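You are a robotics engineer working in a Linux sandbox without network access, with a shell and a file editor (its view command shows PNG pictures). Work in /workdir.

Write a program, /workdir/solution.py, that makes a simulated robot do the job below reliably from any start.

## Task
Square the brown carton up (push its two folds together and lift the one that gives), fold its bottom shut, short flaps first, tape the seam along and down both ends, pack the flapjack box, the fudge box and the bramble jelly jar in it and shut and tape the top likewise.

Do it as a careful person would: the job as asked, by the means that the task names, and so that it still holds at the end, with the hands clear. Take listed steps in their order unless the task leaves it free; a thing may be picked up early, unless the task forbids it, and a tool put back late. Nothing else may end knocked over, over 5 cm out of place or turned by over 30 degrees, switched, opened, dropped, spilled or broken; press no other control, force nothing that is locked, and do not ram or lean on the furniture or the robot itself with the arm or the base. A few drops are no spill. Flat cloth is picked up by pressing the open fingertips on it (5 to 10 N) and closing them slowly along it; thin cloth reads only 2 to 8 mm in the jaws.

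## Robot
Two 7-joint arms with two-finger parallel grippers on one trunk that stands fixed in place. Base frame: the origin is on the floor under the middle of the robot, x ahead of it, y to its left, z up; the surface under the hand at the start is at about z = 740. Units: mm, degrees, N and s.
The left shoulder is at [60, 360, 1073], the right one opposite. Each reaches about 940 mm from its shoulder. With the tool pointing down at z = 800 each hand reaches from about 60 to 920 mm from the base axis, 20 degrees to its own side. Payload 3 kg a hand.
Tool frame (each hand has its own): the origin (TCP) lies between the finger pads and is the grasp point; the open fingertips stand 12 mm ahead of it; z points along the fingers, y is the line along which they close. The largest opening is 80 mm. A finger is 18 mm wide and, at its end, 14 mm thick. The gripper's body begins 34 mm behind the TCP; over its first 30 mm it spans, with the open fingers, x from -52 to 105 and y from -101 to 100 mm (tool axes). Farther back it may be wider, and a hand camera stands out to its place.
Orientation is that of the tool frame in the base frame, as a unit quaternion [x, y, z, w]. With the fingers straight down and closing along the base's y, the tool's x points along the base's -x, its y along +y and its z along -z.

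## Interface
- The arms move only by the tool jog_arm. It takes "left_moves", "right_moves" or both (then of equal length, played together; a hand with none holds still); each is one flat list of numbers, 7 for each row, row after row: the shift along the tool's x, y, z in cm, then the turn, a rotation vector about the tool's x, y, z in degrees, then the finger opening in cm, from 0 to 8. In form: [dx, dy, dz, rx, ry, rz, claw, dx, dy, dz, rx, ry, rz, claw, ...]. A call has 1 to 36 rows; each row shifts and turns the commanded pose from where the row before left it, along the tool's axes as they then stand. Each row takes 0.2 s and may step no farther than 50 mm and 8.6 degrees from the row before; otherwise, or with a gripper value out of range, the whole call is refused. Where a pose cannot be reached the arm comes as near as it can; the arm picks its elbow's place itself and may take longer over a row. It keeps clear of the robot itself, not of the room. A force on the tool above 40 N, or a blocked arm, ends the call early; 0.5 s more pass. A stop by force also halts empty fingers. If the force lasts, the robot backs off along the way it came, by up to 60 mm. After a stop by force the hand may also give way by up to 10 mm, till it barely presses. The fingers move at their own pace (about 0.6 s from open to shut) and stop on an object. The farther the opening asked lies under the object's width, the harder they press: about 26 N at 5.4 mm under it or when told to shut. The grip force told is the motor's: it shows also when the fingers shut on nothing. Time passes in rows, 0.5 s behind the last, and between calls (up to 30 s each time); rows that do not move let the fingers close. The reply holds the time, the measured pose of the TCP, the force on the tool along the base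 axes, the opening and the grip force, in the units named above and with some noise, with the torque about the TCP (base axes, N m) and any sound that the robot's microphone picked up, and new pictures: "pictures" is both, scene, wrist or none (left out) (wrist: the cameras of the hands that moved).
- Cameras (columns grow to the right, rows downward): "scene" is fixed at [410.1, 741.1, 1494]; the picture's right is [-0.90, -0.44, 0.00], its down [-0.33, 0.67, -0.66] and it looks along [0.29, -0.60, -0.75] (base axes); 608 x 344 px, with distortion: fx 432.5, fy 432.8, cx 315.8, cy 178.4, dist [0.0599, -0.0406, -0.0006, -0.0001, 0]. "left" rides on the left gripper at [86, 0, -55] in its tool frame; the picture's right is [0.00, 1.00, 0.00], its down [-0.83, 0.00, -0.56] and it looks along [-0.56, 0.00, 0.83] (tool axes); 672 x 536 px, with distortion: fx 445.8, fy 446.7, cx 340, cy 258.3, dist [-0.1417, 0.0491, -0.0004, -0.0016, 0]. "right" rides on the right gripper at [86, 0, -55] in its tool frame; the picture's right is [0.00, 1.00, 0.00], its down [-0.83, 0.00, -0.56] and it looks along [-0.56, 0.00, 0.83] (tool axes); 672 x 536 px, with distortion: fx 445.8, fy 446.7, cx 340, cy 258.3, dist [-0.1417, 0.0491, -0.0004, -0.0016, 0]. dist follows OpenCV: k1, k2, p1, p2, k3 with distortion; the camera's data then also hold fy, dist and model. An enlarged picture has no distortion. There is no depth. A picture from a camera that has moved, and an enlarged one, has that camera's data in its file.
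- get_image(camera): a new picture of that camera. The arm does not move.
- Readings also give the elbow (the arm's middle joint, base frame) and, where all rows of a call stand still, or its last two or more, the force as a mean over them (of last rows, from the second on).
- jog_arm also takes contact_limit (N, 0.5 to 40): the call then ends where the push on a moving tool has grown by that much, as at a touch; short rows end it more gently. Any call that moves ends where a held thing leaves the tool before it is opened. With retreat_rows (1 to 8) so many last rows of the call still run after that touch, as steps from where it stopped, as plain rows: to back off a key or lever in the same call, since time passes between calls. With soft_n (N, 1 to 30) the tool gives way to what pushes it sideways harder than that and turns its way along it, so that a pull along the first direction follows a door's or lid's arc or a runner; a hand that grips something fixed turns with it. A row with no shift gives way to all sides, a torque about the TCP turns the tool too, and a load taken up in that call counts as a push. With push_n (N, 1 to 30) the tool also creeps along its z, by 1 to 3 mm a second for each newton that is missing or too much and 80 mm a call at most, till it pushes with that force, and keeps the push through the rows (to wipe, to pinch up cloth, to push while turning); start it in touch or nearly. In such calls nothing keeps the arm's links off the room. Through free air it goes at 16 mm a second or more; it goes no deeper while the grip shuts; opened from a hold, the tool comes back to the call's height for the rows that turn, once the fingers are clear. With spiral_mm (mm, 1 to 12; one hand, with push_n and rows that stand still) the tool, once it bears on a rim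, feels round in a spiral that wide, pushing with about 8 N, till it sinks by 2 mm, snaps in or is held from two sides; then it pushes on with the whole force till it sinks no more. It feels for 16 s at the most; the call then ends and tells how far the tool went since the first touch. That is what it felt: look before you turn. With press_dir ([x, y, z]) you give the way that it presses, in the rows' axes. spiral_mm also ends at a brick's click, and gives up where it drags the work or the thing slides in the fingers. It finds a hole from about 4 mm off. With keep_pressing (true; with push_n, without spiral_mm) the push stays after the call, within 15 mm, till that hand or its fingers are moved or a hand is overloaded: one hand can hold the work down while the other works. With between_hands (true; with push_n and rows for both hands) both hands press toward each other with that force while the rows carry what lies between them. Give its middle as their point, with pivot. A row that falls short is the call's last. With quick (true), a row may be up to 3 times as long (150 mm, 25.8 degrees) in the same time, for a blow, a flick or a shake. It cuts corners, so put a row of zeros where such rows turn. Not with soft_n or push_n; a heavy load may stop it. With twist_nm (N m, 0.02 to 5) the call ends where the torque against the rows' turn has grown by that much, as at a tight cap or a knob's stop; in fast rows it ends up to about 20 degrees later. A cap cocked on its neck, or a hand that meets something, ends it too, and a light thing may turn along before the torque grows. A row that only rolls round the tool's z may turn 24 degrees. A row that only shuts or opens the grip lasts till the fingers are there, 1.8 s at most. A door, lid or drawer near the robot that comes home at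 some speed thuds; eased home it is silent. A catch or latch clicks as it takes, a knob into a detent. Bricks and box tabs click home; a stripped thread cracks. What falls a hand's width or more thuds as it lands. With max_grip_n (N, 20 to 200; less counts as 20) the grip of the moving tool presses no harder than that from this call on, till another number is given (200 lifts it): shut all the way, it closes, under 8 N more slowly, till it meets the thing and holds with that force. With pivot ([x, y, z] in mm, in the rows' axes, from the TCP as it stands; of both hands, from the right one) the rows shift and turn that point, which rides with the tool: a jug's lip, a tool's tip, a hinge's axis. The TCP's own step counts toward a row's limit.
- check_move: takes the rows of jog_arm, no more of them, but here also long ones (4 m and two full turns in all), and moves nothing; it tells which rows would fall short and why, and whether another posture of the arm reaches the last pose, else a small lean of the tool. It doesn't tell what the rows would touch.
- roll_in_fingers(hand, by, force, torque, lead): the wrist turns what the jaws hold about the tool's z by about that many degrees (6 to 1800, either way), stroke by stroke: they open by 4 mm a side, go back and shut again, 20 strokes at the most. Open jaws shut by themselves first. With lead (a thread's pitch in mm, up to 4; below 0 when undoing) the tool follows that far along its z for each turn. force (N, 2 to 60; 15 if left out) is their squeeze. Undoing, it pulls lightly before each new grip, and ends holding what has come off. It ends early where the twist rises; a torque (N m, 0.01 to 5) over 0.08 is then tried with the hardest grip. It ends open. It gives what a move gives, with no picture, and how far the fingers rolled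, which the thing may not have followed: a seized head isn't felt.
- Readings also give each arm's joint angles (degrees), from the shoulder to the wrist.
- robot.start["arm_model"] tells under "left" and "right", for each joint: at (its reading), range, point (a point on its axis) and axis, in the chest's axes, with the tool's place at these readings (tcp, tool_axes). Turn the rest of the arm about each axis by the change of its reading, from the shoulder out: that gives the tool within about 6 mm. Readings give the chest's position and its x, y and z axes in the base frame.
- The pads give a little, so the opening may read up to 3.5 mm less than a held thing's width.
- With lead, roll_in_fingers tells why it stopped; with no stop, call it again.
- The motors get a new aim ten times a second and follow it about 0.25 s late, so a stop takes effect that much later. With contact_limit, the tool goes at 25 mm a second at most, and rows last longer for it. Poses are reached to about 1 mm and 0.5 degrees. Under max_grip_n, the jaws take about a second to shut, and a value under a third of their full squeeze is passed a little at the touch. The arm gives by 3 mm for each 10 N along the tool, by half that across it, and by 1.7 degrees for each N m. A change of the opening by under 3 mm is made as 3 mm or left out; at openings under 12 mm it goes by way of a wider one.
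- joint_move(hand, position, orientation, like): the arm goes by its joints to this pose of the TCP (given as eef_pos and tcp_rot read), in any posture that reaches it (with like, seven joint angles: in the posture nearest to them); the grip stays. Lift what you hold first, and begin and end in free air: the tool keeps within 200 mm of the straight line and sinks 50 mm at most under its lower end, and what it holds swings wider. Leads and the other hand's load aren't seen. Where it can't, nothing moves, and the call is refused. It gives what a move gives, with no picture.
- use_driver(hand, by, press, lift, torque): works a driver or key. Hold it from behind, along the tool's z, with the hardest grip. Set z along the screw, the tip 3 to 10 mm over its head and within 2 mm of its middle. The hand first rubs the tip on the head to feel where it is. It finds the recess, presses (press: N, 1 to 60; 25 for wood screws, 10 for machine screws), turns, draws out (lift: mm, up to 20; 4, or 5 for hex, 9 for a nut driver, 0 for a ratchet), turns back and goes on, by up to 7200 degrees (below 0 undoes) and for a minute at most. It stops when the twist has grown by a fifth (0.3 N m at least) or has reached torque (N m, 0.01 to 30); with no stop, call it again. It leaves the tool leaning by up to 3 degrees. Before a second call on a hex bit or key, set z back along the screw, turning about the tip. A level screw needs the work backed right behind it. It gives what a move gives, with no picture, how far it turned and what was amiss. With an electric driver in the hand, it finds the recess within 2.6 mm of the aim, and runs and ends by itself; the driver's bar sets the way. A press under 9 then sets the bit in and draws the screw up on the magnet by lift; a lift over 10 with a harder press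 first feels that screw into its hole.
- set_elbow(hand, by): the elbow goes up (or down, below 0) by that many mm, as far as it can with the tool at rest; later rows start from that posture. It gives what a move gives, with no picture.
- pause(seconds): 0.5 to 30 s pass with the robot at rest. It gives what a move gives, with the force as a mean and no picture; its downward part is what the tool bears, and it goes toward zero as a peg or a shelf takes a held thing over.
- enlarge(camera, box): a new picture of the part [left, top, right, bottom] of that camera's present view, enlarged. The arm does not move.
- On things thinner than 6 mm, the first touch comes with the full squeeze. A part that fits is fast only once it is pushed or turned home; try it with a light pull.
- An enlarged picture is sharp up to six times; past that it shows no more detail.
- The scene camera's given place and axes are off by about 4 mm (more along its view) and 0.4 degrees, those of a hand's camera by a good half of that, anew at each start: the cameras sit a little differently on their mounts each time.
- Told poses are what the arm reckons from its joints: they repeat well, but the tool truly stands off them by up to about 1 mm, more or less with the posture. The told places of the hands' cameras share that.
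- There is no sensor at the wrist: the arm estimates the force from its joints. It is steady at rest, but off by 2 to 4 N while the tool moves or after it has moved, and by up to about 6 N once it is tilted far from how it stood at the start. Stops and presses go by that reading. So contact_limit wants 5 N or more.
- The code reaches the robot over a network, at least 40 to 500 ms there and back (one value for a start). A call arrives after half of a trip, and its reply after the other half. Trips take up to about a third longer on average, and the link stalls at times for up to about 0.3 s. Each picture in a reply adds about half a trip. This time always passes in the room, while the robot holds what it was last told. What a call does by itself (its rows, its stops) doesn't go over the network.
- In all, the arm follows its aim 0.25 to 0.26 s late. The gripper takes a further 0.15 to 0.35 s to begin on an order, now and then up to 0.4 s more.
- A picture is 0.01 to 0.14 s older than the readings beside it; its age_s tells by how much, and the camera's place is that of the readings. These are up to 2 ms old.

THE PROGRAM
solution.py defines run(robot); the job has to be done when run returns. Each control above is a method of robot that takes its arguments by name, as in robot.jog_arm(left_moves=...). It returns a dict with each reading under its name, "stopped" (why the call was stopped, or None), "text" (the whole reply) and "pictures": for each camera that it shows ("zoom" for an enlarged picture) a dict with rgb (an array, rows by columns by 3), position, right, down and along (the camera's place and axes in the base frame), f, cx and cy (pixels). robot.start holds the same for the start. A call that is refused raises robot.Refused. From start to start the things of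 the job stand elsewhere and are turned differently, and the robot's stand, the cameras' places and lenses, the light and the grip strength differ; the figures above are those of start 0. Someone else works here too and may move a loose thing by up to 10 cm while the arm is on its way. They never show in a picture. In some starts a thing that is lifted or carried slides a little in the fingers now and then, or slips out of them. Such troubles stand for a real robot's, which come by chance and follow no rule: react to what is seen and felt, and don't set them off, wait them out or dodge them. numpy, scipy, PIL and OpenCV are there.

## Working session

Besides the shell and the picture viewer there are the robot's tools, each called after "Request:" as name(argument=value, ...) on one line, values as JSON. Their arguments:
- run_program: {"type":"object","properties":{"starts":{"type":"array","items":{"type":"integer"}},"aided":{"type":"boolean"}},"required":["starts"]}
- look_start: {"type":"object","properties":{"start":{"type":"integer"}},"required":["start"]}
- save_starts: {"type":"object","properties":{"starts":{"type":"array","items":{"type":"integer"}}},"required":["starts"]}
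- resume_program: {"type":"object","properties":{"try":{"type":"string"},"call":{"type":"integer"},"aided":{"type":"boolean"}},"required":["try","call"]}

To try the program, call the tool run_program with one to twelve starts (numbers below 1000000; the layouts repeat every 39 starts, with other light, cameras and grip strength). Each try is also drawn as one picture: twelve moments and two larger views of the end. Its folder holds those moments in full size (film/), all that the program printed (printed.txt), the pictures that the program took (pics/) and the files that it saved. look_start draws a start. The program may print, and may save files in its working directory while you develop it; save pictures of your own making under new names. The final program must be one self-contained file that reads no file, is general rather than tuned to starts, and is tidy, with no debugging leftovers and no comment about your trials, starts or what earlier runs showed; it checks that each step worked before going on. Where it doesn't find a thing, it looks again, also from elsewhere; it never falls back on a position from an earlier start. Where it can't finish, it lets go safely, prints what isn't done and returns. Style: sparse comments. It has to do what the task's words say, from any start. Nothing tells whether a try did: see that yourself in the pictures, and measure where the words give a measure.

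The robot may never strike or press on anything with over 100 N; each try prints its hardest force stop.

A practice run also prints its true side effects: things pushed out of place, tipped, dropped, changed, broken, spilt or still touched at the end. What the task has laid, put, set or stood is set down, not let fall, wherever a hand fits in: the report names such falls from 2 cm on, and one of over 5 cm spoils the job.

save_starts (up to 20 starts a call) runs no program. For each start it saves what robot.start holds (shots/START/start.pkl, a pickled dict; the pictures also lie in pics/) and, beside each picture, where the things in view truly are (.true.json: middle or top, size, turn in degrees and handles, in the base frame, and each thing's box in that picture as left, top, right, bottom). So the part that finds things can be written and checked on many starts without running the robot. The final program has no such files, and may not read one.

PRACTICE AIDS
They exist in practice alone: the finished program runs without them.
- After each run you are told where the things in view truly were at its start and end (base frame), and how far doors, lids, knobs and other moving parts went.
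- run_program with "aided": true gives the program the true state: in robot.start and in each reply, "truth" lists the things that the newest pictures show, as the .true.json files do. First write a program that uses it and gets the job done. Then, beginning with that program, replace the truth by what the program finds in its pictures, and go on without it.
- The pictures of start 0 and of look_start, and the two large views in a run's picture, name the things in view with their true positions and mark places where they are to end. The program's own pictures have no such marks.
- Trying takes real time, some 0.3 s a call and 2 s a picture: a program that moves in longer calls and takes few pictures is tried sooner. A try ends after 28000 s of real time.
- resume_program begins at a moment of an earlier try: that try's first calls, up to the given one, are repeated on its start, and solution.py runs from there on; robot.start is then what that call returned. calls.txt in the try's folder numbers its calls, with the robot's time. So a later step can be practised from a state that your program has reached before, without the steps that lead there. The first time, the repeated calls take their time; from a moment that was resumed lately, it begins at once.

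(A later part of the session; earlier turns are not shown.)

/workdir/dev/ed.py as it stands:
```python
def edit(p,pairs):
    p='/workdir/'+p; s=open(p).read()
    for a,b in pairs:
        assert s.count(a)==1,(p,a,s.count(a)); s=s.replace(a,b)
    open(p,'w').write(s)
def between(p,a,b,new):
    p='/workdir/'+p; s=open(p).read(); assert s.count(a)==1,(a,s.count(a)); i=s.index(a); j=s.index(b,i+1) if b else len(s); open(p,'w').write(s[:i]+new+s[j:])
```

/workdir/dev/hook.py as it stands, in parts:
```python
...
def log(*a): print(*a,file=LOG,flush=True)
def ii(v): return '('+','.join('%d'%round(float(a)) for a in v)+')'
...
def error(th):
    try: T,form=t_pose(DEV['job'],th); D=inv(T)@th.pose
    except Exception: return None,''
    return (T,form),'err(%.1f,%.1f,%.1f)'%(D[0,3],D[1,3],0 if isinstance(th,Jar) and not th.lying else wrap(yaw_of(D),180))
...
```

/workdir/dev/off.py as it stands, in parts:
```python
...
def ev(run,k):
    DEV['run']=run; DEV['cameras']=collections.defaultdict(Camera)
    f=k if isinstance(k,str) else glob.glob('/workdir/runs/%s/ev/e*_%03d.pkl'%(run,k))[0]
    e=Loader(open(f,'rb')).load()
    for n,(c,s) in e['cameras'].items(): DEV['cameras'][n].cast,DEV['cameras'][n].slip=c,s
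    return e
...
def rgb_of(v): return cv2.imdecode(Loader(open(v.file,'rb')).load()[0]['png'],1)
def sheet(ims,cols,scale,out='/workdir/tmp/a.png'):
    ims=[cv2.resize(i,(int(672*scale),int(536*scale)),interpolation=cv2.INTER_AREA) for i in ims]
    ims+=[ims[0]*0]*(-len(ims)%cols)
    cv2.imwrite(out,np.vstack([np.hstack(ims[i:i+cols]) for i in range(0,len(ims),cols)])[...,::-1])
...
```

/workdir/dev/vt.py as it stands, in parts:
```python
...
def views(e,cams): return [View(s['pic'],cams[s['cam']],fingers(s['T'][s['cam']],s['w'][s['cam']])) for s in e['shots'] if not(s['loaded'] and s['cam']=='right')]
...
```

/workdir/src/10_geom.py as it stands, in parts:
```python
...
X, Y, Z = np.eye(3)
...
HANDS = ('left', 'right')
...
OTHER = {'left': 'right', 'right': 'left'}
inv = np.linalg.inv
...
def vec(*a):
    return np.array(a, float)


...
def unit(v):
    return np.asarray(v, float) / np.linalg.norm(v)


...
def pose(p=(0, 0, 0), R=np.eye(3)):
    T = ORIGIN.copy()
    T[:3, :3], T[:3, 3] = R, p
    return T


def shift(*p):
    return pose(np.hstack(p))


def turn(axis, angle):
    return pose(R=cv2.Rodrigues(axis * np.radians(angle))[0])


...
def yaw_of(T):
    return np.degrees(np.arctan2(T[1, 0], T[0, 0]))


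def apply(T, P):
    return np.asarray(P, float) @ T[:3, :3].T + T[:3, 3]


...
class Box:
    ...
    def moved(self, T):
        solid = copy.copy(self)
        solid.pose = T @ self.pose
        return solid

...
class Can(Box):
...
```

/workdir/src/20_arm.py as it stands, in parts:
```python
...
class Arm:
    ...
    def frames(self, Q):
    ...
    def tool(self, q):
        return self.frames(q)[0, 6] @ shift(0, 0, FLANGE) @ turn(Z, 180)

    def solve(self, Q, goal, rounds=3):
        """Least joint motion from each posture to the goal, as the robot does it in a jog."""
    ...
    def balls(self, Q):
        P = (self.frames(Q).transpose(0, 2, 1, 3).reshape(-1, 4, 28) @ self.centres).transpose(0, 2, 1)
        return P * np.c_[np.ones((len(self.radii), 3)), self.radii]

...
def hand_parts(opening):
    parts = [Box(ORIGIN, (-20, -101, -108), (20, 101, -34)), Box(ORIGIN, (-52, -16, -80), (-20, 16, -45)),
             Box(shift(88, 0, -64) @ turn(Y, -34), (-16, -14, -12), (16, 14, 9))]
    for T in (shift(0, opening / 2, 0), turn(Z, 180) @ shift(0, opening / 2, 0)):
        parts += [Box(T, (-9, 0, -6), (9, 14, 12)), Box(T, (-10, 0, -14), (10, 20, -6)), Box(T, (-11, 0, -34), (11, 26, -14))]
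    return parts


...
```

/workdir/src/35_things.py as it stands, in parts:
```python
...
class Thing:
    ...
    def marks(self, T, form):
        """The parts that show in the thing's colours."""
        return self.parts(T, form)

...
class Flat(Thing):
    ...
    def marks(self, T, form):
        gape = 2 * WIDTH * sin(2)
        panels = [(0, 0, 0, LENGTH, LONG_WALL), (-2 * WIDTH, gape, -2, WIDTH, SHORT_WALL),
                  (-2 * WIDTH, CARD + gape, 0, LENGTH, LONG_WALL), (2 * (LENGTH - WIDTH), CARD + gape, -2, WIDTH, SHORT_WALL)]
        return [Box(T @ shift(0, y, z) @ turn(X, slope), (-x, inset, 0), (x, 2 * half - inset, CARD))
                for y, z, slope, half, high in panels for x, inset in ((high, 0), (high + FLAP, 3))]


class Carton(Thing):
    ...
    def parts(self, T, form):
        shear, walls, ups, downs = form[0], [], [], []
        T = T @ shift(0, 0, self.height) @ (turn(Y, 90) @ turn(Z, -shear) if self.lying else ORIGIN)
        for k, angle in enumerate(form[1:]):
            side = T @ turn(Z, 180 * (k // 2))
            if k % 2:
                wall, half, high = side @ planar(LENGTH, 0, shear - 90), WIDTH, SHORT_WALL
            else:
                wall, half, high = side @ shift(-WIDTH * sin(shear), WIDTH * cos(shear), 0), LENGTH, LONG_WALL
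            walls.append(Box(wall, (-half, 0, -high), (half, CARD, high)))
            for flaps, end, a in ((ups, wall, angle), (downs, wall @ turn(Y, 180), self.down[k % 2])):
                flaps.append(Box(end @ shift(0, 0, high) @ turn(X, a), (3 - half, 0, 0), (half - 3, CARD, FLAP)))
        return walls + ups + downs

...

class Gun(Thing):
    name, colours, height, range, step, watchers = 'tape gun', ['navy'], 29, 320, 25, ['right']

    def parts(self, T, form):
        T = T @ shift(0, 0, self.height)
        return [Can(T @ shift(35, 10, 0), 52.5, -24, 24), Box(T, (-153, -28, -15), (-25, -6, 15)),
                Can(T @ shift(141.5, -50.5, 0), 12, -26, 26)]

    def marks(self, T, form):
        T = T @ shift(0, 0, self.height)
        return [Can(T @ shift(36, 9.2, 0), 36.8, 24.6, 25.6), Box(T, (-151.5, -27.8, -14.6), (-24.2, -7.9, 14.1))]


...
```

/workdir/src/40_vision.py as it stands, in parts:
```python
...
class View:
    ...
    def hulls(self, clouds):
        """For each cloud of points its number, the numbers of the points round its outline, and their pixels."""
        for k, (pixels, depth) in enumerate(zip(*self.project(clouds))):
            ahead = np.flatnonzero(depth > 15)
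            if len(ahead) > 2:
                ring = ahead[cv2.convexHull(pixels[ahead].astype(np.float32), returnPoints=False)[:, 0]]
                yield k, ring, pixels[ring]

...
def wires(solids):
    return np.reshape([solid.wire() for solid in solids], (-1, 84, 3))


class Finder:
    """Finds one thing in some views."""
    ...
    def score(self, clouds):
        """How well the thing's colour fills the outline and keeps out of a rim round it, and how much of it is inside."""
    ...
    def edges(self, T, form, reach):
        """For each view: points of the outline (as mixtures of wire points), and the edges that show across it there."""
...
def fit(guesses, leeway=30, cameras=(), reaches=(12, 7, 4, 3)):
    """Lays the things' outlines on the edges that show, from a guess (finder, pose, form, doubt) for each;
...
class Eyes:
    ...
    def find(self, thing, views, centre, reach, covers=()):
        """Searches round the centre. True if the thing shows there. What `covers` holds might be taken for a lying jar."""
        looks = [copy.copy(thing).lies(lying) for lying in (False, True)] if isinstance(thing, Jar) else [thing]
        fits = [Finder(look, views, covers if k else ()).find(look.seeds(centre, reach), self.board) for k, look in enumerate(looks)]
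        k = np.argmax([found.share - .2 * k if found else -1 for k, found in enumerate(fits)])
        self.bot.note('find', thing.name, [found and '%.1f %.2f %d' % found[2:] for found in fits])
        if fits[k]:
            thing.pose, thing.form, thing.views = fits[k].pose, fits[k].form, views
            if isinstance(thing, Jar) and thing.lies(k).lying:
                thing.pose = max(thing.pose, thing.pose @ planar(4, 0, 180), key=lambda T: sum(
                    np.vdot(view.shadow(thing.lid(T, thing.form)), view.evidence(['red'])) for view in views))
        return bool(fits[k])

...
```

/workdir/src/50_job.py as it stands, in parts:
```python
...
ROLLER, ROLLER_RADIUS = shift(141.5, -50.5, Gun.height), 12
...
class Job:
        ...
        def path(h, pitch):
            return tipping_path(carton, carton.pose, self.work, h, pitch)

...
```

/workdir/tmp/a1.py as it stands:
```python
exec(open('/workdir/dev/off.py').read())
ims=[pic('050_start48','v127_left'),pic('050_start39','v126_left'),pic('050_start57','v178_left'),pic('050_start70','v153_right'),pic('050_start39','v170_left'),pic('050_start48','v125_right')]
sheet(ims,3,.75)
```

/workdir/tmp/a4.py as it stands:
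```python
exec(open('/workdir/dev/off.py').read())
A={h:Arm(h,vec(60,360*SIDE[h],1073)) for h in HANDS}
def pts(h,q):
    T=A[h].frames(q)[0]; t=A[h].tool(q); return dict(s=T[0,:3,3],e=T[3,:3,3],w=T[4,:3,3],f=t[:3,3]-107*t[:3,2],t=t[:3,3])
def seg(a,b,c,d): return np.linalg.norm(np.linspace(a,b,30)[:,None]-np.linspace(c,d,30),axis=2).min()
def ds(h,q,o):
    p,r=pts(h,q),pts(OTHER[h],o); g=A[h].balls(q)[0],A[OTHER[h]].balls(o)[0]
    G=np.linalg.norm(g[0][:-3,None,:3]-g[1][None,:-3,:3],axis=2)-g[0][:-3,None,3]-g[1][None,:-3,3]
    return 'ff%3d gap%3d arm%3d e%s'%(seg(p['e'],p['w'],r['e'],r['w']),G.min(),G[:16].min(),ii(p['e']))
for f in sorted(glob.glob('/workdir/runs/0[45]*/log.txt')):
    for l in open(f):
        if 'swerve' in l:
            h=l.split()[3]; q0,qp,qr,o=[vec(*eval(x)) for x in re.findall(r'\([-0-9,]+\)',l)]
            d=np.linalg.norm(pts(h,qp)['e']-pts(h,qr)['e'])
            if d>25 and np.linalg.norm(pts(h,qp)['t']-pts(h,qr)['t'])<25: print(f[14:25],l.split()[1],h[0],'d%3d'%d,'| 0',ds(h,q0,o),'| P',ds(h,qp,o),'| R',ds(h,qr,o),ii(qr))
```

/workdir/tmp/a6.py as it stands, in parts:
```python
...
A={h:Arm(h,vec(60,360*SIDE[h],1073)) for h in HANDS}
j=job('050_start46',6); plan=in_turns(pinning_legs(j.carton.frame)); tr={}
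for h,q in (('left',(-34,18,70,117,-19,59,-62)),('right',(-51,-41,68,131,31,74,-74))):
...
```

```bash
cd /workdir; cat > tmp/a7.py <<'E'
exec(open('/workdir/tmp/a4.py').read().split('for f in sorted')[0])
def sw(h,q):
    p=pts(h,q); ax=unit(p['w']-p['s']); up=unit(Z-ax*(Z@ax)); e=p['e']-p['s']; return np.degrees(np.arctan2(e@np.cross(ax,up),e@up))
def gaps(h,q,o):
    g=A[h].balls(q)[0],A[OTHER[h]].balls(o)[0]
    return np.linalg.norm(g[0][:-3,None,:3]-g[1][None,:-3,:3],axis=2)-g[0][:-3,None,3]-g[1][None,:-3,3]
def load(n): return pickle.load(open('/workdir/runs/051_start%d/sw.pkl'%n,'rb'))
if __name__=='__main__':
  for n in map(int,sys.argv[1:]):
    for tag,q0,T0,seg,q1,st,t in load(n):
        s=''
        for h in HANDS:
            q=q0[h]
            for T in seg.get(h,[]): q=A[h].solve(q,T)[0][0]
            G=gaps(h,q1[h],q1[OTHER[h]]); s+=' %s%d sw%4d %+5.1f arm%4d'%(h[0],len(seg.get(h,[])),sw(h,q1[h]),sw(h,q1[h])-sw(h,q),G[:16].min())
        p,r=pts('left',q1['left']),pts('right',q1['right'])
        print(n,tag[:1],tag[-5:],s,'gap%4d ff%d'%(G.min(),__import__('builtins').min(np.linalg.norm(np.linspace(p['e'],p['w'],30)[:,None]-np.linspace(r['e'],r['w'],30),axis=2).ravel())))
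E
python3 tmp/a7.py 39 77
```

```text
39 b hort2  l2 sw   8  -0.1 arm 241 r2 sw  -3  +0.1 arm 143 gap 140 ff368
39 b hort2  l2 sw   6  -0.1 arm 214 r2 sw  -2  +0.0 arm 118 gap 111 ff345
39 b hort2  l2 sw   4  -0.0 arm 168 r2 sw  -2  +0.1 arm  88 gap  70 ff311
39 b hort2  l2 sw   2  +0.0 arm 134 r2 sw  -1  +0.0 arm  61 gap  49 ff282
39 b hort2  l2 sw   0  -0.0 arm 115 r2 sw  -1  +0.1 arm  48 gap  27 ff264
39 b hort2  l2 sw  -1  +0.0 arm 107 r2 sw  -1  +0.1 arm  42 gap  20 ff256
39 b hort2  l2 sw  -2  +0.0 arm  99 r2 sw  -1  +0.0 arm  38 gap  11 ff247
39 b ort36  l14 sw  -2  +0.1 arm 101 r14 sw   0  +0.2 arm  39 gap  12 ff248
39 b mpin2  l2 sw -31  +0.1 arm 205 r0 sw   0  -0.0 arm 159 gap 125 ff340
39 b mpin2  l2 sw -31  +0.2 arm 212 r0 sw   0  +0.0 arm 164 gap 129 ff350
39 b mpin2  l2 sw -32  +0.2 arm 214 r0 sw   0  +0.0 arm 172 gap 134 ff363
39 b mpin2  l2 sw -32  +0.1 arm 213 r0 sw   0  +0.0 arm 178 gap 133 ff370
39 b mpin2  l0 sw -32  +0.1 arm 214 r2 sw   0  -0.0 arm 167 gap 131 ff357
39 b mpin2  l0 sw -32  -0.1 arm 209 r2 sw   0  +0.0 arm 162 gap 126 ff349
39 b mpin2  l0 sw -32  +0.1 arm 204 r2 sw   0  -0.0 arm 162 gap 120 ff344
39 b mpin2  l0 sw -32  +0.0 arm 183 r2 sw   0  +0.0 arm 145 gap  98 ff324
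39 b mpin2  l0 sw -32  +0.0 arm 168 r2 sw   0  +0.0 arm 132 gap  84 ff312
39 b mpin2  l0 sw -32  +0.0 arm 143 r2 sw   0  +0.0 arm 113 gap  59 ff291
39 b mpin2  l0 sw -32  +0.0 arm 135 r2 sw   0  +0.0 arm 110 gap  45 ff287
39 b mpin2  l0 sw -32  +0.0 arm 132 r2 sw   0  +0.0 arm 121 gap  47 ff304
39 b mpin2  l0 sw -32  +0.0 arm 133 r2 sw   0  +0.0 arm 110 gap  48 ff302
39 b mpin2  l0 sw -32  +0.0 arm 131 r2 sw   0  +0.0 arm  90 gap  40 ff286
39 b mpin2  l0 sw -32  +0.0 arm 138 r2 sw   2  +0.0 arm  68 gap  40 ff270
39 b mpin2  l0 sw -32  +0.0 arm 131 r2 sw   2  +0.0 arm  61 gap  36 ff266
39 b mpin2  l2 sw -32  -0.6 arm 126 r0 sw   2  +0.0 arm  63 gap  27 ff268
39 b mpin2  l2 sw -31  +0.3 arm 125 r0 sw   2  +0.0 arm  61 gap  36 ff273
39 b mpin2  l2 sw -30  +0.3 arm 130 r0 sw   2  +0.0 arm  62 gap  54 ff281
39 b pin36  l36 sw -31  -0.6 arm 124 r36 sw   2  -0.8 arm  60 gap  36 ff272
39 b pin36  l2 sw -30  +0.2 arm 129 r0 sw   2  +0.0 arm  61 gap  55 ff280
39 t hort3  l3 sw -69  +0.0 arm 205 r3 sw  -3  +0.1 arm 144 gap 142 ff398
39 t hort3  l3 sw -69  +0.2 arm 159 r3 sw  -2  +0.1 arm  85 gap  69 ff337
39 t hort3  l3 sw -69  -0.7 arm 131 r3 sw  -1  +0.0 arm  47 gap  35 ff304
39 t hort3  l3 sw -69  +0.3 arm 122 r3 sw  -1  +0.1 arm  38 gap  21 ff294
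39 t hort3  l2 sw -69  +0.1 arm 117 r2 sw   0  -0.0 arm  31 gap  12 ff287
39 t ppin3  l3 sw -34  -0.6 arm 190 r0 sw -20  +0.0 arm 132 gap 127 ff333
39 t ppin3  l3 sw -35  +0.4 arm 208 r0 sw -20  +0.0 arm 143 gap 134 ff351
39 t ppin3  l3 sw -35  +0.2 arm 211 r3 sw -18  -0.3 arm 145 gap 135 ff353
39 t ppin3  l0 sw -35  +0.0 arm 193 r3 sw -17  -0.6 arm 131 gap 126 ff336
39 t ppin3  l0 sw -35  +0.0 arm 171 r3 sw -20  +0.1 arm 115 gap 110 ff316
39 t ppin3  l0 sw -35  +0.0 arm 157 r3 sw -20  -0.3 arm  99 gap  86 ff297
39 t ppin3  l0 sw -35  +0.0 arm 136 r3 sw -20  -0.3 arm  81 gap  54 ff274
39 t ppin3  l0 sw -35  +0.0 arm 134 r3 sw -12  +0.4 arm  91 gap  47 ff290
39 t ppin3  l0 sw -35  +0.0 arm 136 r3 sw -10  -0.1 arm  68 gap  45 ff277
39 t ppin3  l0 sw -35  +0.0 arm 135 r3 sw -13  -0.8 arm  53 gap  40 ff262
39 t ppin3  l3 sw -35  -0.8 arm 125 r3 sw -14  +0.1 arm  46 gap  28 ff257
39 t ppin3  l3 sw -33  +0.5 arm 122 r0 sw -14  +0.0 arm  47 gap  37 ff262
39 t ppin3  l2 sw -33  -0.6 arm 127 r0 sw -14  +0.0 arm  49 gap  49 ff270
77 b hort2  l2 sw -26  -0.0 arm 161 r2 sw  20  -0.5 arm 128 gap 128 ff314
77 b hort2  l2 sw -28  -0.0 arm 139 r2 sw  19  +0.6 arm 110 gap 110 ff307
77 b hort2  l2 sw -29  -0.1 arm 113 r2 sw  14  -0.5 arm  77 gap  70 ff284
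77 b hort2  l2 sw -30  -0.0 arm  98 r2 sw  11  -0.4 arm  53 gap  49 ff269
77 b hort2  l2 sw -31  +0.0 arm  92 r2 sw  12  +0.6 arm  40 gap  25 ff263
77 b hort2  l2 sw -31  +0.0 arm  90 r2 sw  14  -0.2 arm  34 gap  20 ff262
77 b hort2  l2 sw -31  +0.0 arm  89 r2 sw  15  -0.2 arm  28 gap  11 ff260
77 b ort36  l14 sw -32  -0.2 arm  89 r14 sw  16  -0.1 arm  28 gap  12 ff260
77 b mpin2  l2 sw -14  -0.0 arm 125 r0 sw   0  +0.0 arm  49 gap  49 ff290
77 b mpin2  l2 sw -14  -0.0 arm 132 r0 sw   0  +0.0 arm  53 gap  53 ff298
77 b mpin2  l2 sw -14  +0.1 arm 147 r0 sw   0  +0.0 arm  67 gap  67 ff311
77 b mpin2  l2 sw -14  +0.0 arm 154 r0 sw   0  +0.0 arm  74 gap  74 ff318
77 b mpin2  l0 sw -14  +0.0 arm 140 r2 sw   0  +0.1 arm  60 gap  60 ff305
77 b mpin2  l0 sw -14  +0.0 arm 132 r2 sw   0  +0.1 arm  54 gap  54 ff298
77 b mpin2  l0 sw -14  +0.0 arm 129 r2 sw   0  +0.0 arm  57 gap  57 ff294
77 b mpin2  l0 sw -14  +0.0 arm 112 r2 sw   0  +0.0 arm  44 gap  44 ff276
77 b mpin2  l0 sw -14  +0.0 arm 102 r2 sw   0  +0.1 arm  31 gap  31 ff264
77 b mpin2  l0 sw -14  -0.0 arm  84 r2 sw  -1  +0.0 arm  18 gap  18 ff244
77 b mpin2  l0 sw -14  -0.0 arm  82 r2 sw  -1  +0.0 arm  15 gap  15 ff240
77 b mpin2  l0 sw -14  +0.0 arm 108 r2 sw   0  +0.0 arm  30 gap  30 ff258
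77 b mpin2  l0 sw -14  +0.0 arm 132 r2 sw   1  +0.0 arm  45 gap  45 ff269
77 b mpin2  l0 sw -14  +0.0 arm 135 r2 sw   1  -0.0 arm  45 gap  41 ff267
77 b mpin2  l0 sw -14  -0.0 arm 140 r2 sw   0  -0.0 arm  47 gap  40 ff266
77 b mpin2  l0 sw -14  +0.0 arm 135 r2 sw   0  -0.0 arm  43 gap  36 ff263
77 b mpin2  l2 sw -14  +0.0 arm 130 r0 sw   0  +0.0 arm  44 gap  28 ff262
77 b mpin2  l2 sw -14  +0.0 arm 130 r0 sw   0  +0.0 arm  42 gap  37 ff263
77 b mpin2  l2 sw -14  +0.0 arm 135 r0 sw   0  +0.0 arm  45 gap  45 ff267
77 b pin36  l36 sw -59  -0.6 arm 133 r36 sw   0  +0.0 arm  43 gap  37 ff278
77 b pin36  l2 sw -58  +0.6 arm 137 r0 sw   0  -0.0 arm  45 gap  45 ff282
77 t hort3  l3 sw -69  +0.2 arm 122 r3 sw   2  -0.0 arm 122 gap 122 ff282
77 t hort3  l3 sw -70  +0.9 arm  77 r3 sw   1  -0.0 arm  77 gap  69 ff259
77 t hort3  l3 sw -71  -0.7 arm  60 r3 sw   1  -0.0 arm  56 gap  35 ff243
77 t hort3  l3 sw -71  +0.7 arm  55 r3 sw   1  -0.0 arm  52 gap  21 ff237
77 t hort3  l2 sw -72  -1.0 arm  54 r2 sw   2  -0.0 arm  46 gap  11 ff234
77 t ppin3  l3 sw -59  -1.1 arm 143 r0 sw   0  +0.0 arm  56 gap  56 ff311
77 t ppin3  l3 sw -58  +1.0 arm 159 r0 sw   0  +0.0 arm  70 gap  70 ff326
77 t ppin3  l3 sw -60  -1.6 arm 160 r3 sw   0  +0.0 arm  71 gap  71 ff327
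77 t ppin3  l0 sw -60  -0.0 arm 149 r3 sw   0  +0.0 arm  63 gap  63 ff316
77 t ppin3  l0 sw -60  +0.0 arm 141 r3 sw   0  -0.0 arm  61 gap  61 ff305
77 t ppin3  l0 sw -60  +0.0 arm 121 r3 sw   0  +0.0 arm  40 gap  40 ff283
77 t ppin3  l0 sw -60  -0.0 arm  99 r3 sw   0  +0.0 arm  21 gap  21 ff258
77 t ppin3  l0 sw -60  +0.0 arm 109 r3 sw   0  -0.0 arm  22 gap  22 ff263
77 t ppin3  l0 sw -60  +0.0 arm 132 r3 sw   0  -0.0 arm  38 gap  38 ff270
77 t ppin3  l0 sw -60  +0.1 arm 140 r3 sw   0  +0.0 arm  46 gap  40 ff270
77 t ppin3  l3 sw -59  +0.3 arm 133 r3 sw   0  -0.0 arm  43 gap  29 ff265
77 t ppin3  l3 sw -58  +1.0 arm 132 r0 sw   0  +0.0 arm  43 gap  36 ff266
77 t ppin3  l2 sw -59  -1.3 arm 136 r0 sw   0  +0.0 arm  45 gap  45 ff268
```

```bash
cd /workdir; python3 tmp/a7.py 46 70 | awk '{ if ($6^2>4 || $11^2>4 || 1) print }' | python3 -c "
import sys,re
for l in sys.stdin:
    d=[float(x) for x in re.findall(r'[+-]\d+\.\d',l)]
    if max(map(abs,d))>2: print(l.rstrip())"; cat > tmp/a8.py <<'E'
exec(open('/workdir/tmp/a7.py').read().split("if __name__")[0])
def chain(h,q):
    T=A[h].frames(q)[0]; t=A[h].tool(q); return [T[0,:3,3],T[2,:3,3],T[3,:3,3],T[4,:3,3],T[6,:3,3],t[:3,3]-100*t[:3,2],t[:3,3]]
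def table(ql,qr):
    a,b=chain('left',ql),chain('right',qr); S=[(0,2),(2,3),(3,4),(4,5),(5,6)]
    D=np.array([[seg(a[i],a[j],b[k],b[l]) for k,l in S] for i,j in S]); D=np.minimum(D,D.T); return D[np.triu_indices(5)]
names=[x+y for i,x in enumerate('ufwht') for y in 'ufwht'[i:]]
print(' '*22,' '.join('%4s'%n for n in names))
neg=[]
for n in (39,77,46,70):
    for tag,q0,T0,sg,q1,st,t in load(n): neg.append(table(q1['left'],q1['right']))
print('%-22s'%'negatives min',' '.join('%4d'%v for v in np.min(neg,0)))
for f in sorted(glob.glob('/workdir/runs/0[45]*/log.txt')):
    for l in open(f):
        if 'swerve' in l:
            h=l.split()[3]; q0,qp,qr,o=[vec(*eval(x)) for x in re.findall(r'\([-0-9,]+\)',l)]
            d=np.linalg.norm(pts(h,qp)['e']-pts(h,qr)['e'])
            if d>25:
                for q,t in((qp,'P'),(qr,'R')): print('%-22s'%('%s %s %s %d %s'%(f[16:17]+f[23:25],l.split()[1],h[0],d,t)),' '.join('%4d'%v for v in table(*((q,o) if h=='left' else (o,q)))))
E
python3 tmp/a8.py | cut -c1-100 | awk 'NR<3 || / P /' 
```

```text
                         uu   uf   uw   uh   ut   ff   fw   fh   ft   ww   wh   wt   hh   ht   tt
negatives min           531  305  234  234  265  232  146  146  169  156  151  153  151  108   92
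816 7 r 50 P            448  407  444  487  487  238  203  203  222  202  201  221  211  222  225
816 23 l 78 P           576  497  507  528  534  215  180  180  224  139  139  189  139  188  209
816 25 r 43 P           637  512  512  514  521  206  157  157  206  113  113  170  113  168  186
87/ 3 r 90 P            719  700  721  746  756  676  661  661  683  661  661  667  665  664  664
87/ 4 r 158 P           711  645  643  644  659  645  641  641  642  725  686  664  713  688  712
87/ 6 r 96 P            719  701  722  748  758  676  660  660  682  661  661  666  664  663  662
88/ 16 l 27 P           512  454  475  510  516  236  197  197  222  189  188  206  190  195  198
88/ 39 l 35 P           551  495  517  560  556  245  226  218  224  188  184  196  167  164  150
88/ 47 l 27 P           547  500  523  556  550  235  220  218  232  177  168  177  168  177  195
88/ 63 l 45 P           453  427  472  513  531  227  198  198  259  188  188  205  188  203  215
88/ 76 l 57 P           613  522  526  539  545  225  194  184  190  144  134  145  130  127  124
948 3 l 27 P            572  471  476  494  516  224  169  169  212  147  147  184  147  161  162
039 59 l 74 P           492  398  411  452  477  224  184  173  178  184  173  178  167  161  132
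039 59 r 131 P          375  296  333  408  421  174  172  160  166  174  161  166  165  158  131
039 181 r 66 P          555  521  559  596  597  424  409  409  432  407  396  396  396  394  394
046 58 l 25 P           443  358  381  434  461  217  191  180  185  191  180  185  177  171  136
046 71 r 70 P           720  546  546  587  586  273  242  240  238  231  193  192  157  120   91
046 101 r 230 P         718  623  620  608  601  476  424  391  384  424  391  380  334  298  241
048 58 l 103 P          407  346  390  456  478  212  201  189  193  201  189  193  179  172  138
060 139 r 80 P          691  510  489  469  459  508  464  425  378  480  411  362  353  317  305
067 69 r 120 P          409  310  326  391  410  189  174  166  174  179  169  175  175  168  137
067 166 l 159 P         428  410  483  547  568  229  229  240  245  229  237  240  186  176  125
067 233 r 131 P         407  319  337  401  434  188  173  168  177  176  168  177  173  166  134
067 234 l 64 P          481  344  348  395  406  224  211  147  131  219  148  131  204  158  158
067 242 l 163 P         333  288  366  438  479  171  171  166  175  172  166  175  165  158  128
077 92 l 77 P           474  191  154  154  203  180  105  105  172  297  293  299  336  330  307
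077 108 r 110 P         404  341  381  441  453  229  210  210  248  195  195  221  195  207  209
077 116 l 187 P         411  349  389  450  450  241  222  222  264  219  219  244  225  236  241
139 77 r 167 P          720  642  609  609  637  364  293  293  313  229  229  252  229  241  243
```

```bash
cd /workdir; cat > tmp/a9.py <<'E'
exec(open('/workdir/tmp/a7.py').read().split("if __name__")[0])
def chain(h,q):
    T=A[h].frames(q)[0]; t=A[h].tool(q); k=apply(T[3],(-82.5,0,0)); w=T[4,:3,3]
    return np.array([T[0,:3,3],T[2,:3,3],T[3,:3,3],k,*np.linspace(k,w,5)[1:-1],w,T[6,:3,3],t[:3,3]-100*t[:3,2],t[:3,3],apply(T[4],(0,80,-130)),apply(T[4],(0,80,0))])
nm='s l3 e k k1 k2 k3 w l7 fl t b1 b2'.split()
neg=[];pos=[];res=[];tags=[]
for n in (39,77,46,70):
    for tag,q0,T0,sg,q1,st,t in load(n): neg.append((chain('left',q1['left']),chain('right',q1['right'])))
for f in sorted(glob.glob('/workdir/runs/0[45]*/log.txt')):
    for l in open(f):
        if 'swerve' in l:
            h=l.split()[3]; q0,qp,qr,o=[vec(*eval(x)) for x in re.findall(r'\([-0-9,]+\)',l)]
            d=np.linalg.norm(pts(h,qp)['e']-pts(h,qr)['e']); p,r=pts(h,qp),pts(OTHER[h],o)
            if d>25 and seg(p['e'],p['w'],r['e'],r['w'])<260:
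                pos.append((chain(h,qp),chain(OTHER[h],o))); res.append((chain(h,qr),chain(OTHER[h],o))); tags.append(f[16:17]+f[23:25]+'/'+l.split()[1])
neg,pos,res=map(np.array,(neg,pos,res)); segs=[(i,j) for i in range(13) for j in range(i,13) if j==i or (j<11 and i<11 and (j-i<2 or (i>=1 and j<=8)))]
def D(S,a,b):
    def one(x,y): return np.linalg.norm(np.linspace(x[:,a[0]],x[:,a[1]],12,axis=1)[:,:,None]-np.linspace(y[:,b[0]],y[:,b[1]],12,axis=1)[:,None],axis=-1).min((1,2))
    return np.minimum(one(S[:,0],S[:,1]),one(S[:,1],S[:,0]))
out=[]
for a,b in itertools.combinations_with_replacement(segs,2):
    p,n=D(pos,a,b),D(neg,a,b); out.append(((p<n.min()).sum(),n.min()-np.percentile(p,90),a,b))
for c,m,a,b in sorted(out,reverse=True)[:6]:
    print(c,len(pos),'%.0f'%m,[nm[i] for i in a+b],'neg',ii(np.sort(D(neg,a,b))[:5]),'\n  P',ii(D(pos,a,b)),'\n  R',ii(D(res,a,b)))
print(tags)
E
timeout 500 python3 tmp/a9.py
```

```text
17 21 -2 ['k1', 'w', 'k3', 'w'] neg (234,235,238,240,240) 
  P (232,215,206,236,245,235,227,226,225,220,154,209,209,168,230,171,207,169,208,229,243) 
  R (241,222,211,242,250,246,236,237,232,201,201,204,226,216,274,220,207,193,204,303,285)
17 21 -2 ['k', 'w', 'k3', 'w'] neg (234,235,238,240,240) 
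  P (232,215,206,236,245,235,227,226,225,220,154,209,209,169,230,171,207,169,207,229,243) 
  R (241,222,211,242,250,246,236,237,232,201,201,204,226,216,274,220,207,193,205,303,285)
17 21 -2 ['k1', 'w', 'k2', 'w'] neg (234,235,238,240,240) 
  P (232,215,206,236,245,235,227,226,225,220,154,209,209,168,230,171,207,169,208,229,243) 
  R (241,222,211,243,250,246,236,237,232,201,201,204,226,216,274,220,207,193,204,303,285)
17 21 -2 ['k', 'w', 'k2', 'w'] neg (234,235,238,240,240) 
  P (232,215,206,236,245,235,227,226,225,220,154,209,209,168,230,171,207,169,207,229,243) 
  R (241,222,211,243,250,246,236,237,232,201,201,204,226,216,274,220,207,193,205,303,285)
17 21 -2 ['k1', 'w', 'w', 'w'] neg (234,235,238,240,240) 
  P (232,215,206,236,245,235,227,226,225,221,154,209,209,168,230,172,207,169,208,229,243) 
  R (242,222,211,243,250,246,236,237,232,201,201,204,226,216,274,220,207,193,204,303,285)
17 21 -2 ['k1', 'w', 'k1', 'w'] neg (234,235,238,240,240) 
  P (232,215,206,236,245,235,227,226,225,221,154,209,209,168,230,171,207,169,208,229,243) 
  R (242,222,211,243,250,246,236,237,232,201,201,204,226,216,274,220,207,193,204,303,285)
['816/7', '816/23', '816/25', '88//16', '88//39', '88//47', '88//63', '88//76', '948/3', '039/59', '039/59', '046/58', '048/58', '067/69', '067/166', '067/233', '067/234', '067/242', '077/92', '077/108', '077/116']
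```

```bash
cd /workdir; cat > tmp/a10.py <<'E'
exec(open('/workdir/dev/off.py').read())
G=pickle.load(open('/workdir/runs/051_start60/gun.pkl','rb'))
print([g[0] for g in G])
sheet([G[k][1]['rgb'] for k in (1,3,4,8,13,17)],3,.6)
E
python3 tmp/a10.py
```

```text
['open', '25', '25+3s', '260', 'hanging', 'open', '25', '25+3s', '260', 'open', '25', '25+3s', '260', 'hanging', 'open', '25', '25+3s', '260']
```

View /workdir/tmp/a.png

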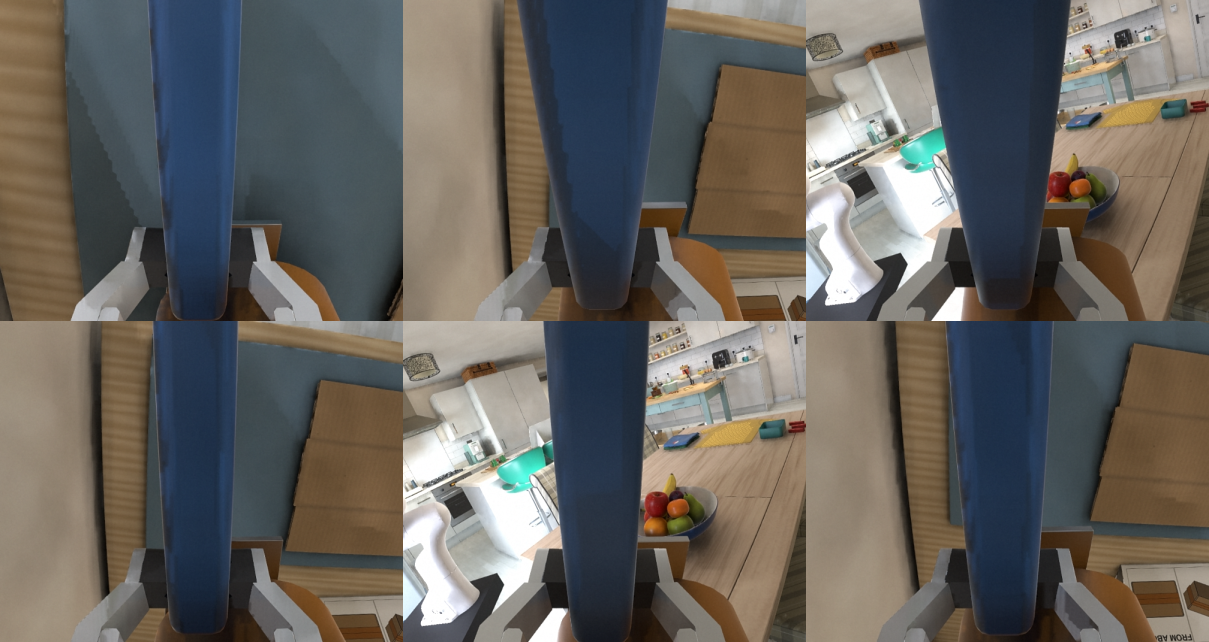

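```bash
cd /workdir; cp -r src tmp/src_pre8; python3 - <<'E'
import sys; sys.path.insert(0,'dev')
from ed import *
edit('src/35_things.py',[('''class Gun(Thing):
    name, colours, height, range, step, watchers = 'tape gun', ['navy'], 29, 320, 25, ['right']
''','''class Gun(Thing):
    """Its form, in the hand: how far it has sagged about the grip, and how much higher it sits."""
    name, colours, height, range, step, watchers = 'tape gun', ['navy'], 29, 320, 25, ['right']
    form, doubt, grip = (0, 0), (.1, .1), shift(-36, -17, 0)

    def middle(self, T, form):
        return T @ shift(0, 0, self.height + form[1]) @ self.grip @ turn(Y, form[0]) @ inv(self.grip)
'''),('''        T = T @ shift(0, 0, self.height)
        return [Can(T @ shift(35, 10, 0)''','''        T = self.middle(T, form)
        return [Can(T @ shift(35, 10, 0)'''),('''        T = T @ shift(0, 0, self.height)
        return [Can(T @ shift(36, 9.2, 0)''','''        T = self.middle(T, form)
        return [Can(T @ shift(36, 9.2, 0)''')])
E
cat > tmp/a11.py <<'E'
exec(open('/workdir/dev/off.py').read())
G=pickle.load(open('/workdir/runs/051_start60/gun.pkl','rb')); ims=[]
gun=Gun()
def in_hand(view,T):
    finder=Finder(gun,[view])
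    seeds=[(T@gun.grip@turn(Z,a)@inv(gun.grip),(sag,0)) for a in np.arange(-15,16,1.5) for sag in range(-8,29,4)]
    T,form=max(seeds,key=lambda s:finder.score(wires(gun.marks(*s)))[0])
    return finder,fit([(finder,T,form,(6,2))],leeway=3,reaches=(16,10,6,4))[0]
for tag,p,H,t,w,GR,cast,slip in G:
    c=DEV['cameras']['right']; c.cast,c.slip=cast,slip
    v=View(p,c,[q.moved(H) for q in hand_parts(w)[3:]]); T=H@inv(ROLLER@GR); t0=time.time()
    f,r=in_hand(v,T); D=inv(T@gun.grip)@r.pose@gun.grip
    roller=apply(inv(T),apply(gun.middle(r.pose,r.form),(141.5,-50.5,0)))-(141.5,-50.5,29)
    print('%-8s'%tag,'true tilt',t['tilt'],D[:2,3],'%.1f'%yaw_of(D),r.form,'%.1f %.2f %d'%r[2:],'roller',roller,'%.1fs'%(time.time()-t0))
    im=np.ascontiguousarray(np.repeat((128+90*f.maps[0]).astype(np.uint8)[...,None],3,2))
    for _,_,h in v.hulls(wires(gun.marks(r.pose,r.form))): cv2.polylines(im,[np.int32(16*h)],True,(255,255,0),1,cv2.LINE_AA,4)
    for e in f.edges(r.pose,r.form,4):
        for q in e.pixels: cv2.circle(im,np.int32(16*q),48,(255,0,0),-1,cv2.LINE_AA,4)
    ims.append(im)
sheet([ims[k] for k in (1,3,4,8,13,17)],3,.55)
E
python3 tmp/a11.py
```

```text
open     true tilt 0 [0.  0.4] 0.0 [0.8 0. ] 3.0 0.87 45 roller [-0.   0.5 -2.6] 0.1s
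25       true tilt 6 [ 0.1 -0. ] -1.1 [4.4 0. ] 3.0 0.93 27 roller [ -1.   -3.3 -13.7] 0.1s
25+3s    true tilt 6 [0.1 0.1] -1.2 [4.9 0.1] 3.0 0.93 27 roller [ -1.2  -3.5 -15.1] 0.1s
260      true tilt 23 [-0.   0.1] -1.6 [16.3  0. ] 3.0 0.50 12 roller [ -8.2  -4.6 -49.9] 0.1s
hanging  true tilt 111 [-0.   0.4] -1.6 [19.8 -0. ] 3.0 0.19 5 roller [-11.6  -4.2 -60.2] 0.1s
open     true tilt 0 [-0.7  0.1] -0.0 [ 0.1 -0.4] 2.1 0.82 45 roller [-0.7 -0.  -0.8] 0.1s
25       true tilt 1 [0.1 0.1] -1.1 [0.6 0. ] 2.2 0.91 31 roller [-0.6 -3.3 -1.7] 0.1s
25+3s    true tilt 0 [0.4 0.1] -1.1 [2.4 0. ] 2.2 0.91 31 roller [-0.4 -3.3 -7.3] 0.1s
260      true tilt 1 [0.4 0.4] -1.2 [0.7 0.3] 2.3 0.86 31 roller [-0.3 -3.1 -2. ] 0.1s
open     true tilt 0 [ 0.  -0.4] 0.2 [ 0.7 -0. ] 3.0 0.86 42 roller [ 0.1  0.1 -2.3] 0.1s
25       true tilt 7 [0.1 0. ] -1.3 [4.7 0.1] 3.0 0.81 21 roller [ -1.4  -4.  -14.6] 0.1s
25+3s    true tilt 7 [0.1 0.1] -1.3 [4.6 0.1] 3.0 0.88 23 roller [ -1.3  -3.9 -14.2] 0.1s
260      true tilt 7 [0.1 0.2] -1.3 [5.  0.1] 3.0 0.85 22 roller [ -1.4  -3.8 -15.4] 0.1s
hanging  true tilt 97 [0.  0.2] -1.5 [2.2 0.3] 3.0 0.48 13 roller [-1.1 -4.5 -6.5] 0.1s
open     true tilt 0 [0.1 0.2] 0.2 [-0.1 -0.1] 2.4 0.74 40 roller [0.2 0.9 0.3] 0.1s
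25       true tilt 1 [ 0.4 -0.1] -1.1 [-0.1  0.2] 2.5 0.90 28 roller [-0.3 -3.6  0.6] 0.1s
25+3s    true tilt 1 [0.3 0.1] -1.2 [-0.1  0.1] 2.5 0.93 28 roller [-0.4 -3.5  0.4] 0.1s
260      true tilt 1 [0.4 0.3] -1.2 [-0.7  0.1] 2.5 0.94 29 roller [-0.3 -3.3  2.4] 0.1s
```

View /workdir/tmp/a.png

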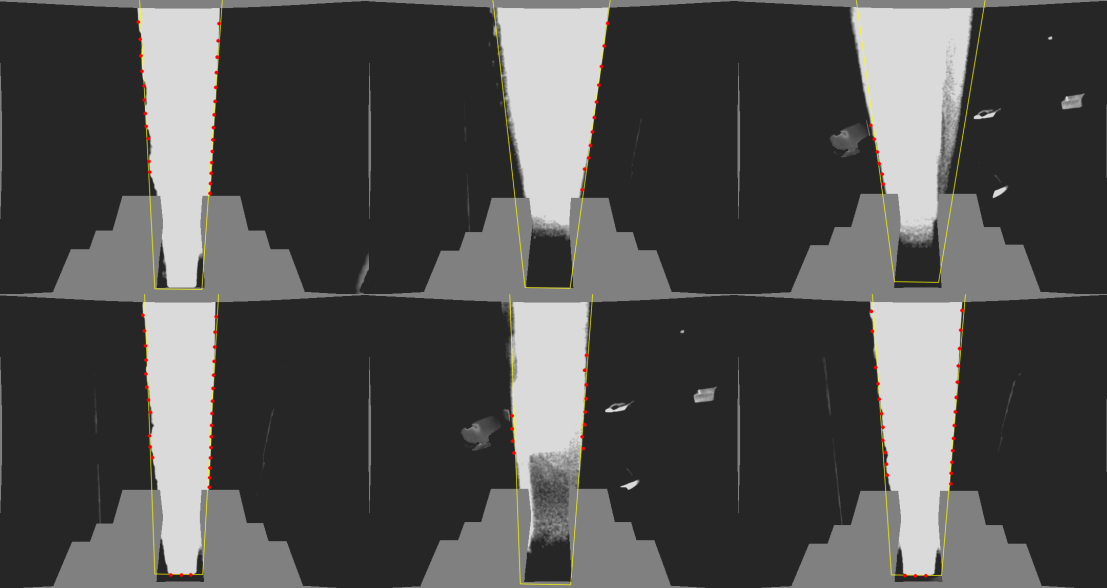

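```bash
cd /workdir; sed -i 's/(6,2))\],leeway=3,reaches=(16,10,6,4)/(100,5))],leeway=15,reaches=(16,12,8,6,4)/' tmp/a11.py; python3 tmp/a11.py
```

```text
open     true tilt 0 [-0.1  0.5] 0.0 [ 1.3 -0.3] 15.0 0.87 47 roller [-0.1  0.6 -4.4] 0.1s
25       true tilt 6 [0.3 1.2] 0.0 [ 4.5 -0.2] 15.0 0.96 27 roller [ -0.3   1.2 -14.2] 0.1s
25+3s    true tilt 6 [0.2 1.5] 0.0 [ 5.1 -0.3] 14.9 1.00 29 roller [ -0.5   1.6 -16.2] 0.1s
260      true tilt 23 [-0.  0.] -1.5 [17.4 -0. ] 15.0 0.42 10 roller [ -9.1  -4.5 -53.2] 0.1s
hanging  true tilt 111 [-0.4  2.8] -1.8 [27.6 -0.1] 14.8 0.32 8 roller [-21.7  -1.9 -82.3] 0.1s
open     true tilt 0 [-1.   0.1] -0.0 [ 0.2 -0.3] 5.4 0.80 43 roller [-1.   0.1 -0.9] 0.1s
25       true tilt 1 [0.3 1.2] -0.0 [ 0.9 -0.1] 5.7 0.91 32 roller [ 0.2  1.1 -2.8] 0.1s
25+3s    true tilt 0 [0.7 1.2] -0.0 [ 1.2 -0. ] 5.7 0.94 33 roller [ 0.6  1.1 -3.9] 0.1s
260      true tilt 1 [1.1 1.6] -0.0 [ 1.3 -0.1] 5.6 0.92 33 roller [ 1.   1.5 -4.2] 0.1s
open     true tilt 0 [-0.4 -0.5] 0.0 [ 1.9 -1.1] 14.9 0.92 46 roller [-0.5 -0.5 -7. ] 0.1s
25       true tilt 7 [0.2 1.3] -0.2 [ 5.3 -0.3] 14.9 0.96 25 roller [ -0.7   0.7 -16.7] 0.1s
25+3s    true tilt 7 [0.1 1.4] -0.0 [ 5.3 -0.4] 14.9 1.00 26 roller [ -0.7   1.4 -16.8] 0.1s
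260      true tilt 7 [0.2 1.4] -0.2 [ 5.3 -0.2] 14.9 0.89 24 roller [ -0.7   0.7 -16.5] 0.1s
hanging  true tilt 97 [0.5 1.2] -0.3 [5.9 0.2] 15.0 0.46 12 roller [ -0.6   0.2 -17.9] 0.1s
open     true tilt 0 [-0.2  0.3] 0.4 [ 0.7 -1. ] 15.0 0.72 38 roller [ 0.   1.5 -3.2] 0.1s
25       true tilt 1 [1.2 1. ] 0.0 [-0.  -0.2] 7.4 0.93 28 roller [ 1.2  1.2 -0.2] 0.1s
25+3s    true tilt 1 [1.  1.5] 0.1 [ 0.  -0.2] 7.4 0.94 29 roller [ 1.   1.7 -0.3] 0.1s
260      true tilt 1 [1.3 1.7] 0.1 [-0.7 -0.2] 7.4 0.94 29 roller [1.4 2.  1.8] 0.1s
```

```bash
cd /workdir; grep -h -A12 "TROUBLE the tape does not lie" runs/050_start39/log.txt | head -0; awk '/TROUBLE the tape does not lie/{p++} p==1' runs/050_start39/log.txt | grep heard | tr -d '{}' | awk '{printf "%s:%s%s%s%s%s ", $2,$5,$6,$7,$8,$9}'; echo; cat > tmp/a12.py <<'E'
exec(open('/workdir/dev/off.py').read())
ims=[]
for run,k in (('050_start46',59),('050_start55',21),('050_start57',26)):
    e=ev(run,k); c=e['thing']; print(c.form,len(c.views),error.__name__)
    for v in c.views[:2]:
        f=Finder(c,[v]); im=np.ascontiguousarray(cv2.copyMakeBorder(rgb_of(v),24,24,24,24,0))
        m=np.ascontiguousarray(np.repeat((128+90*f.maps[0]).astype(np.uint8)[...,None],3,2))
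        for _,_,h in v.hulls(wires(c.marks(c.pose,c.form))): cv2.polylines(m,[np.int32(16*h)],True,(255,255,0),1,cv2.LINE_AA,4)
        ims+=[im,m]
sheet(ims,4,.55)
E
python3 tmp/a12.py
```

```text
144:'rip' 145:'rip' 146:'rip' 147:'rip,rip' 150:'rip,rip,rip,rip' 152:'rip' 153:'rip' 154:'snap' 
[  1.  -61.1  66.8 -58.7  63.5] 2 error
[-0.9 43.5 70.8 46.7 76.5] 2 error
[-3.2 90.  90.  90.  90. ] 2 error
```

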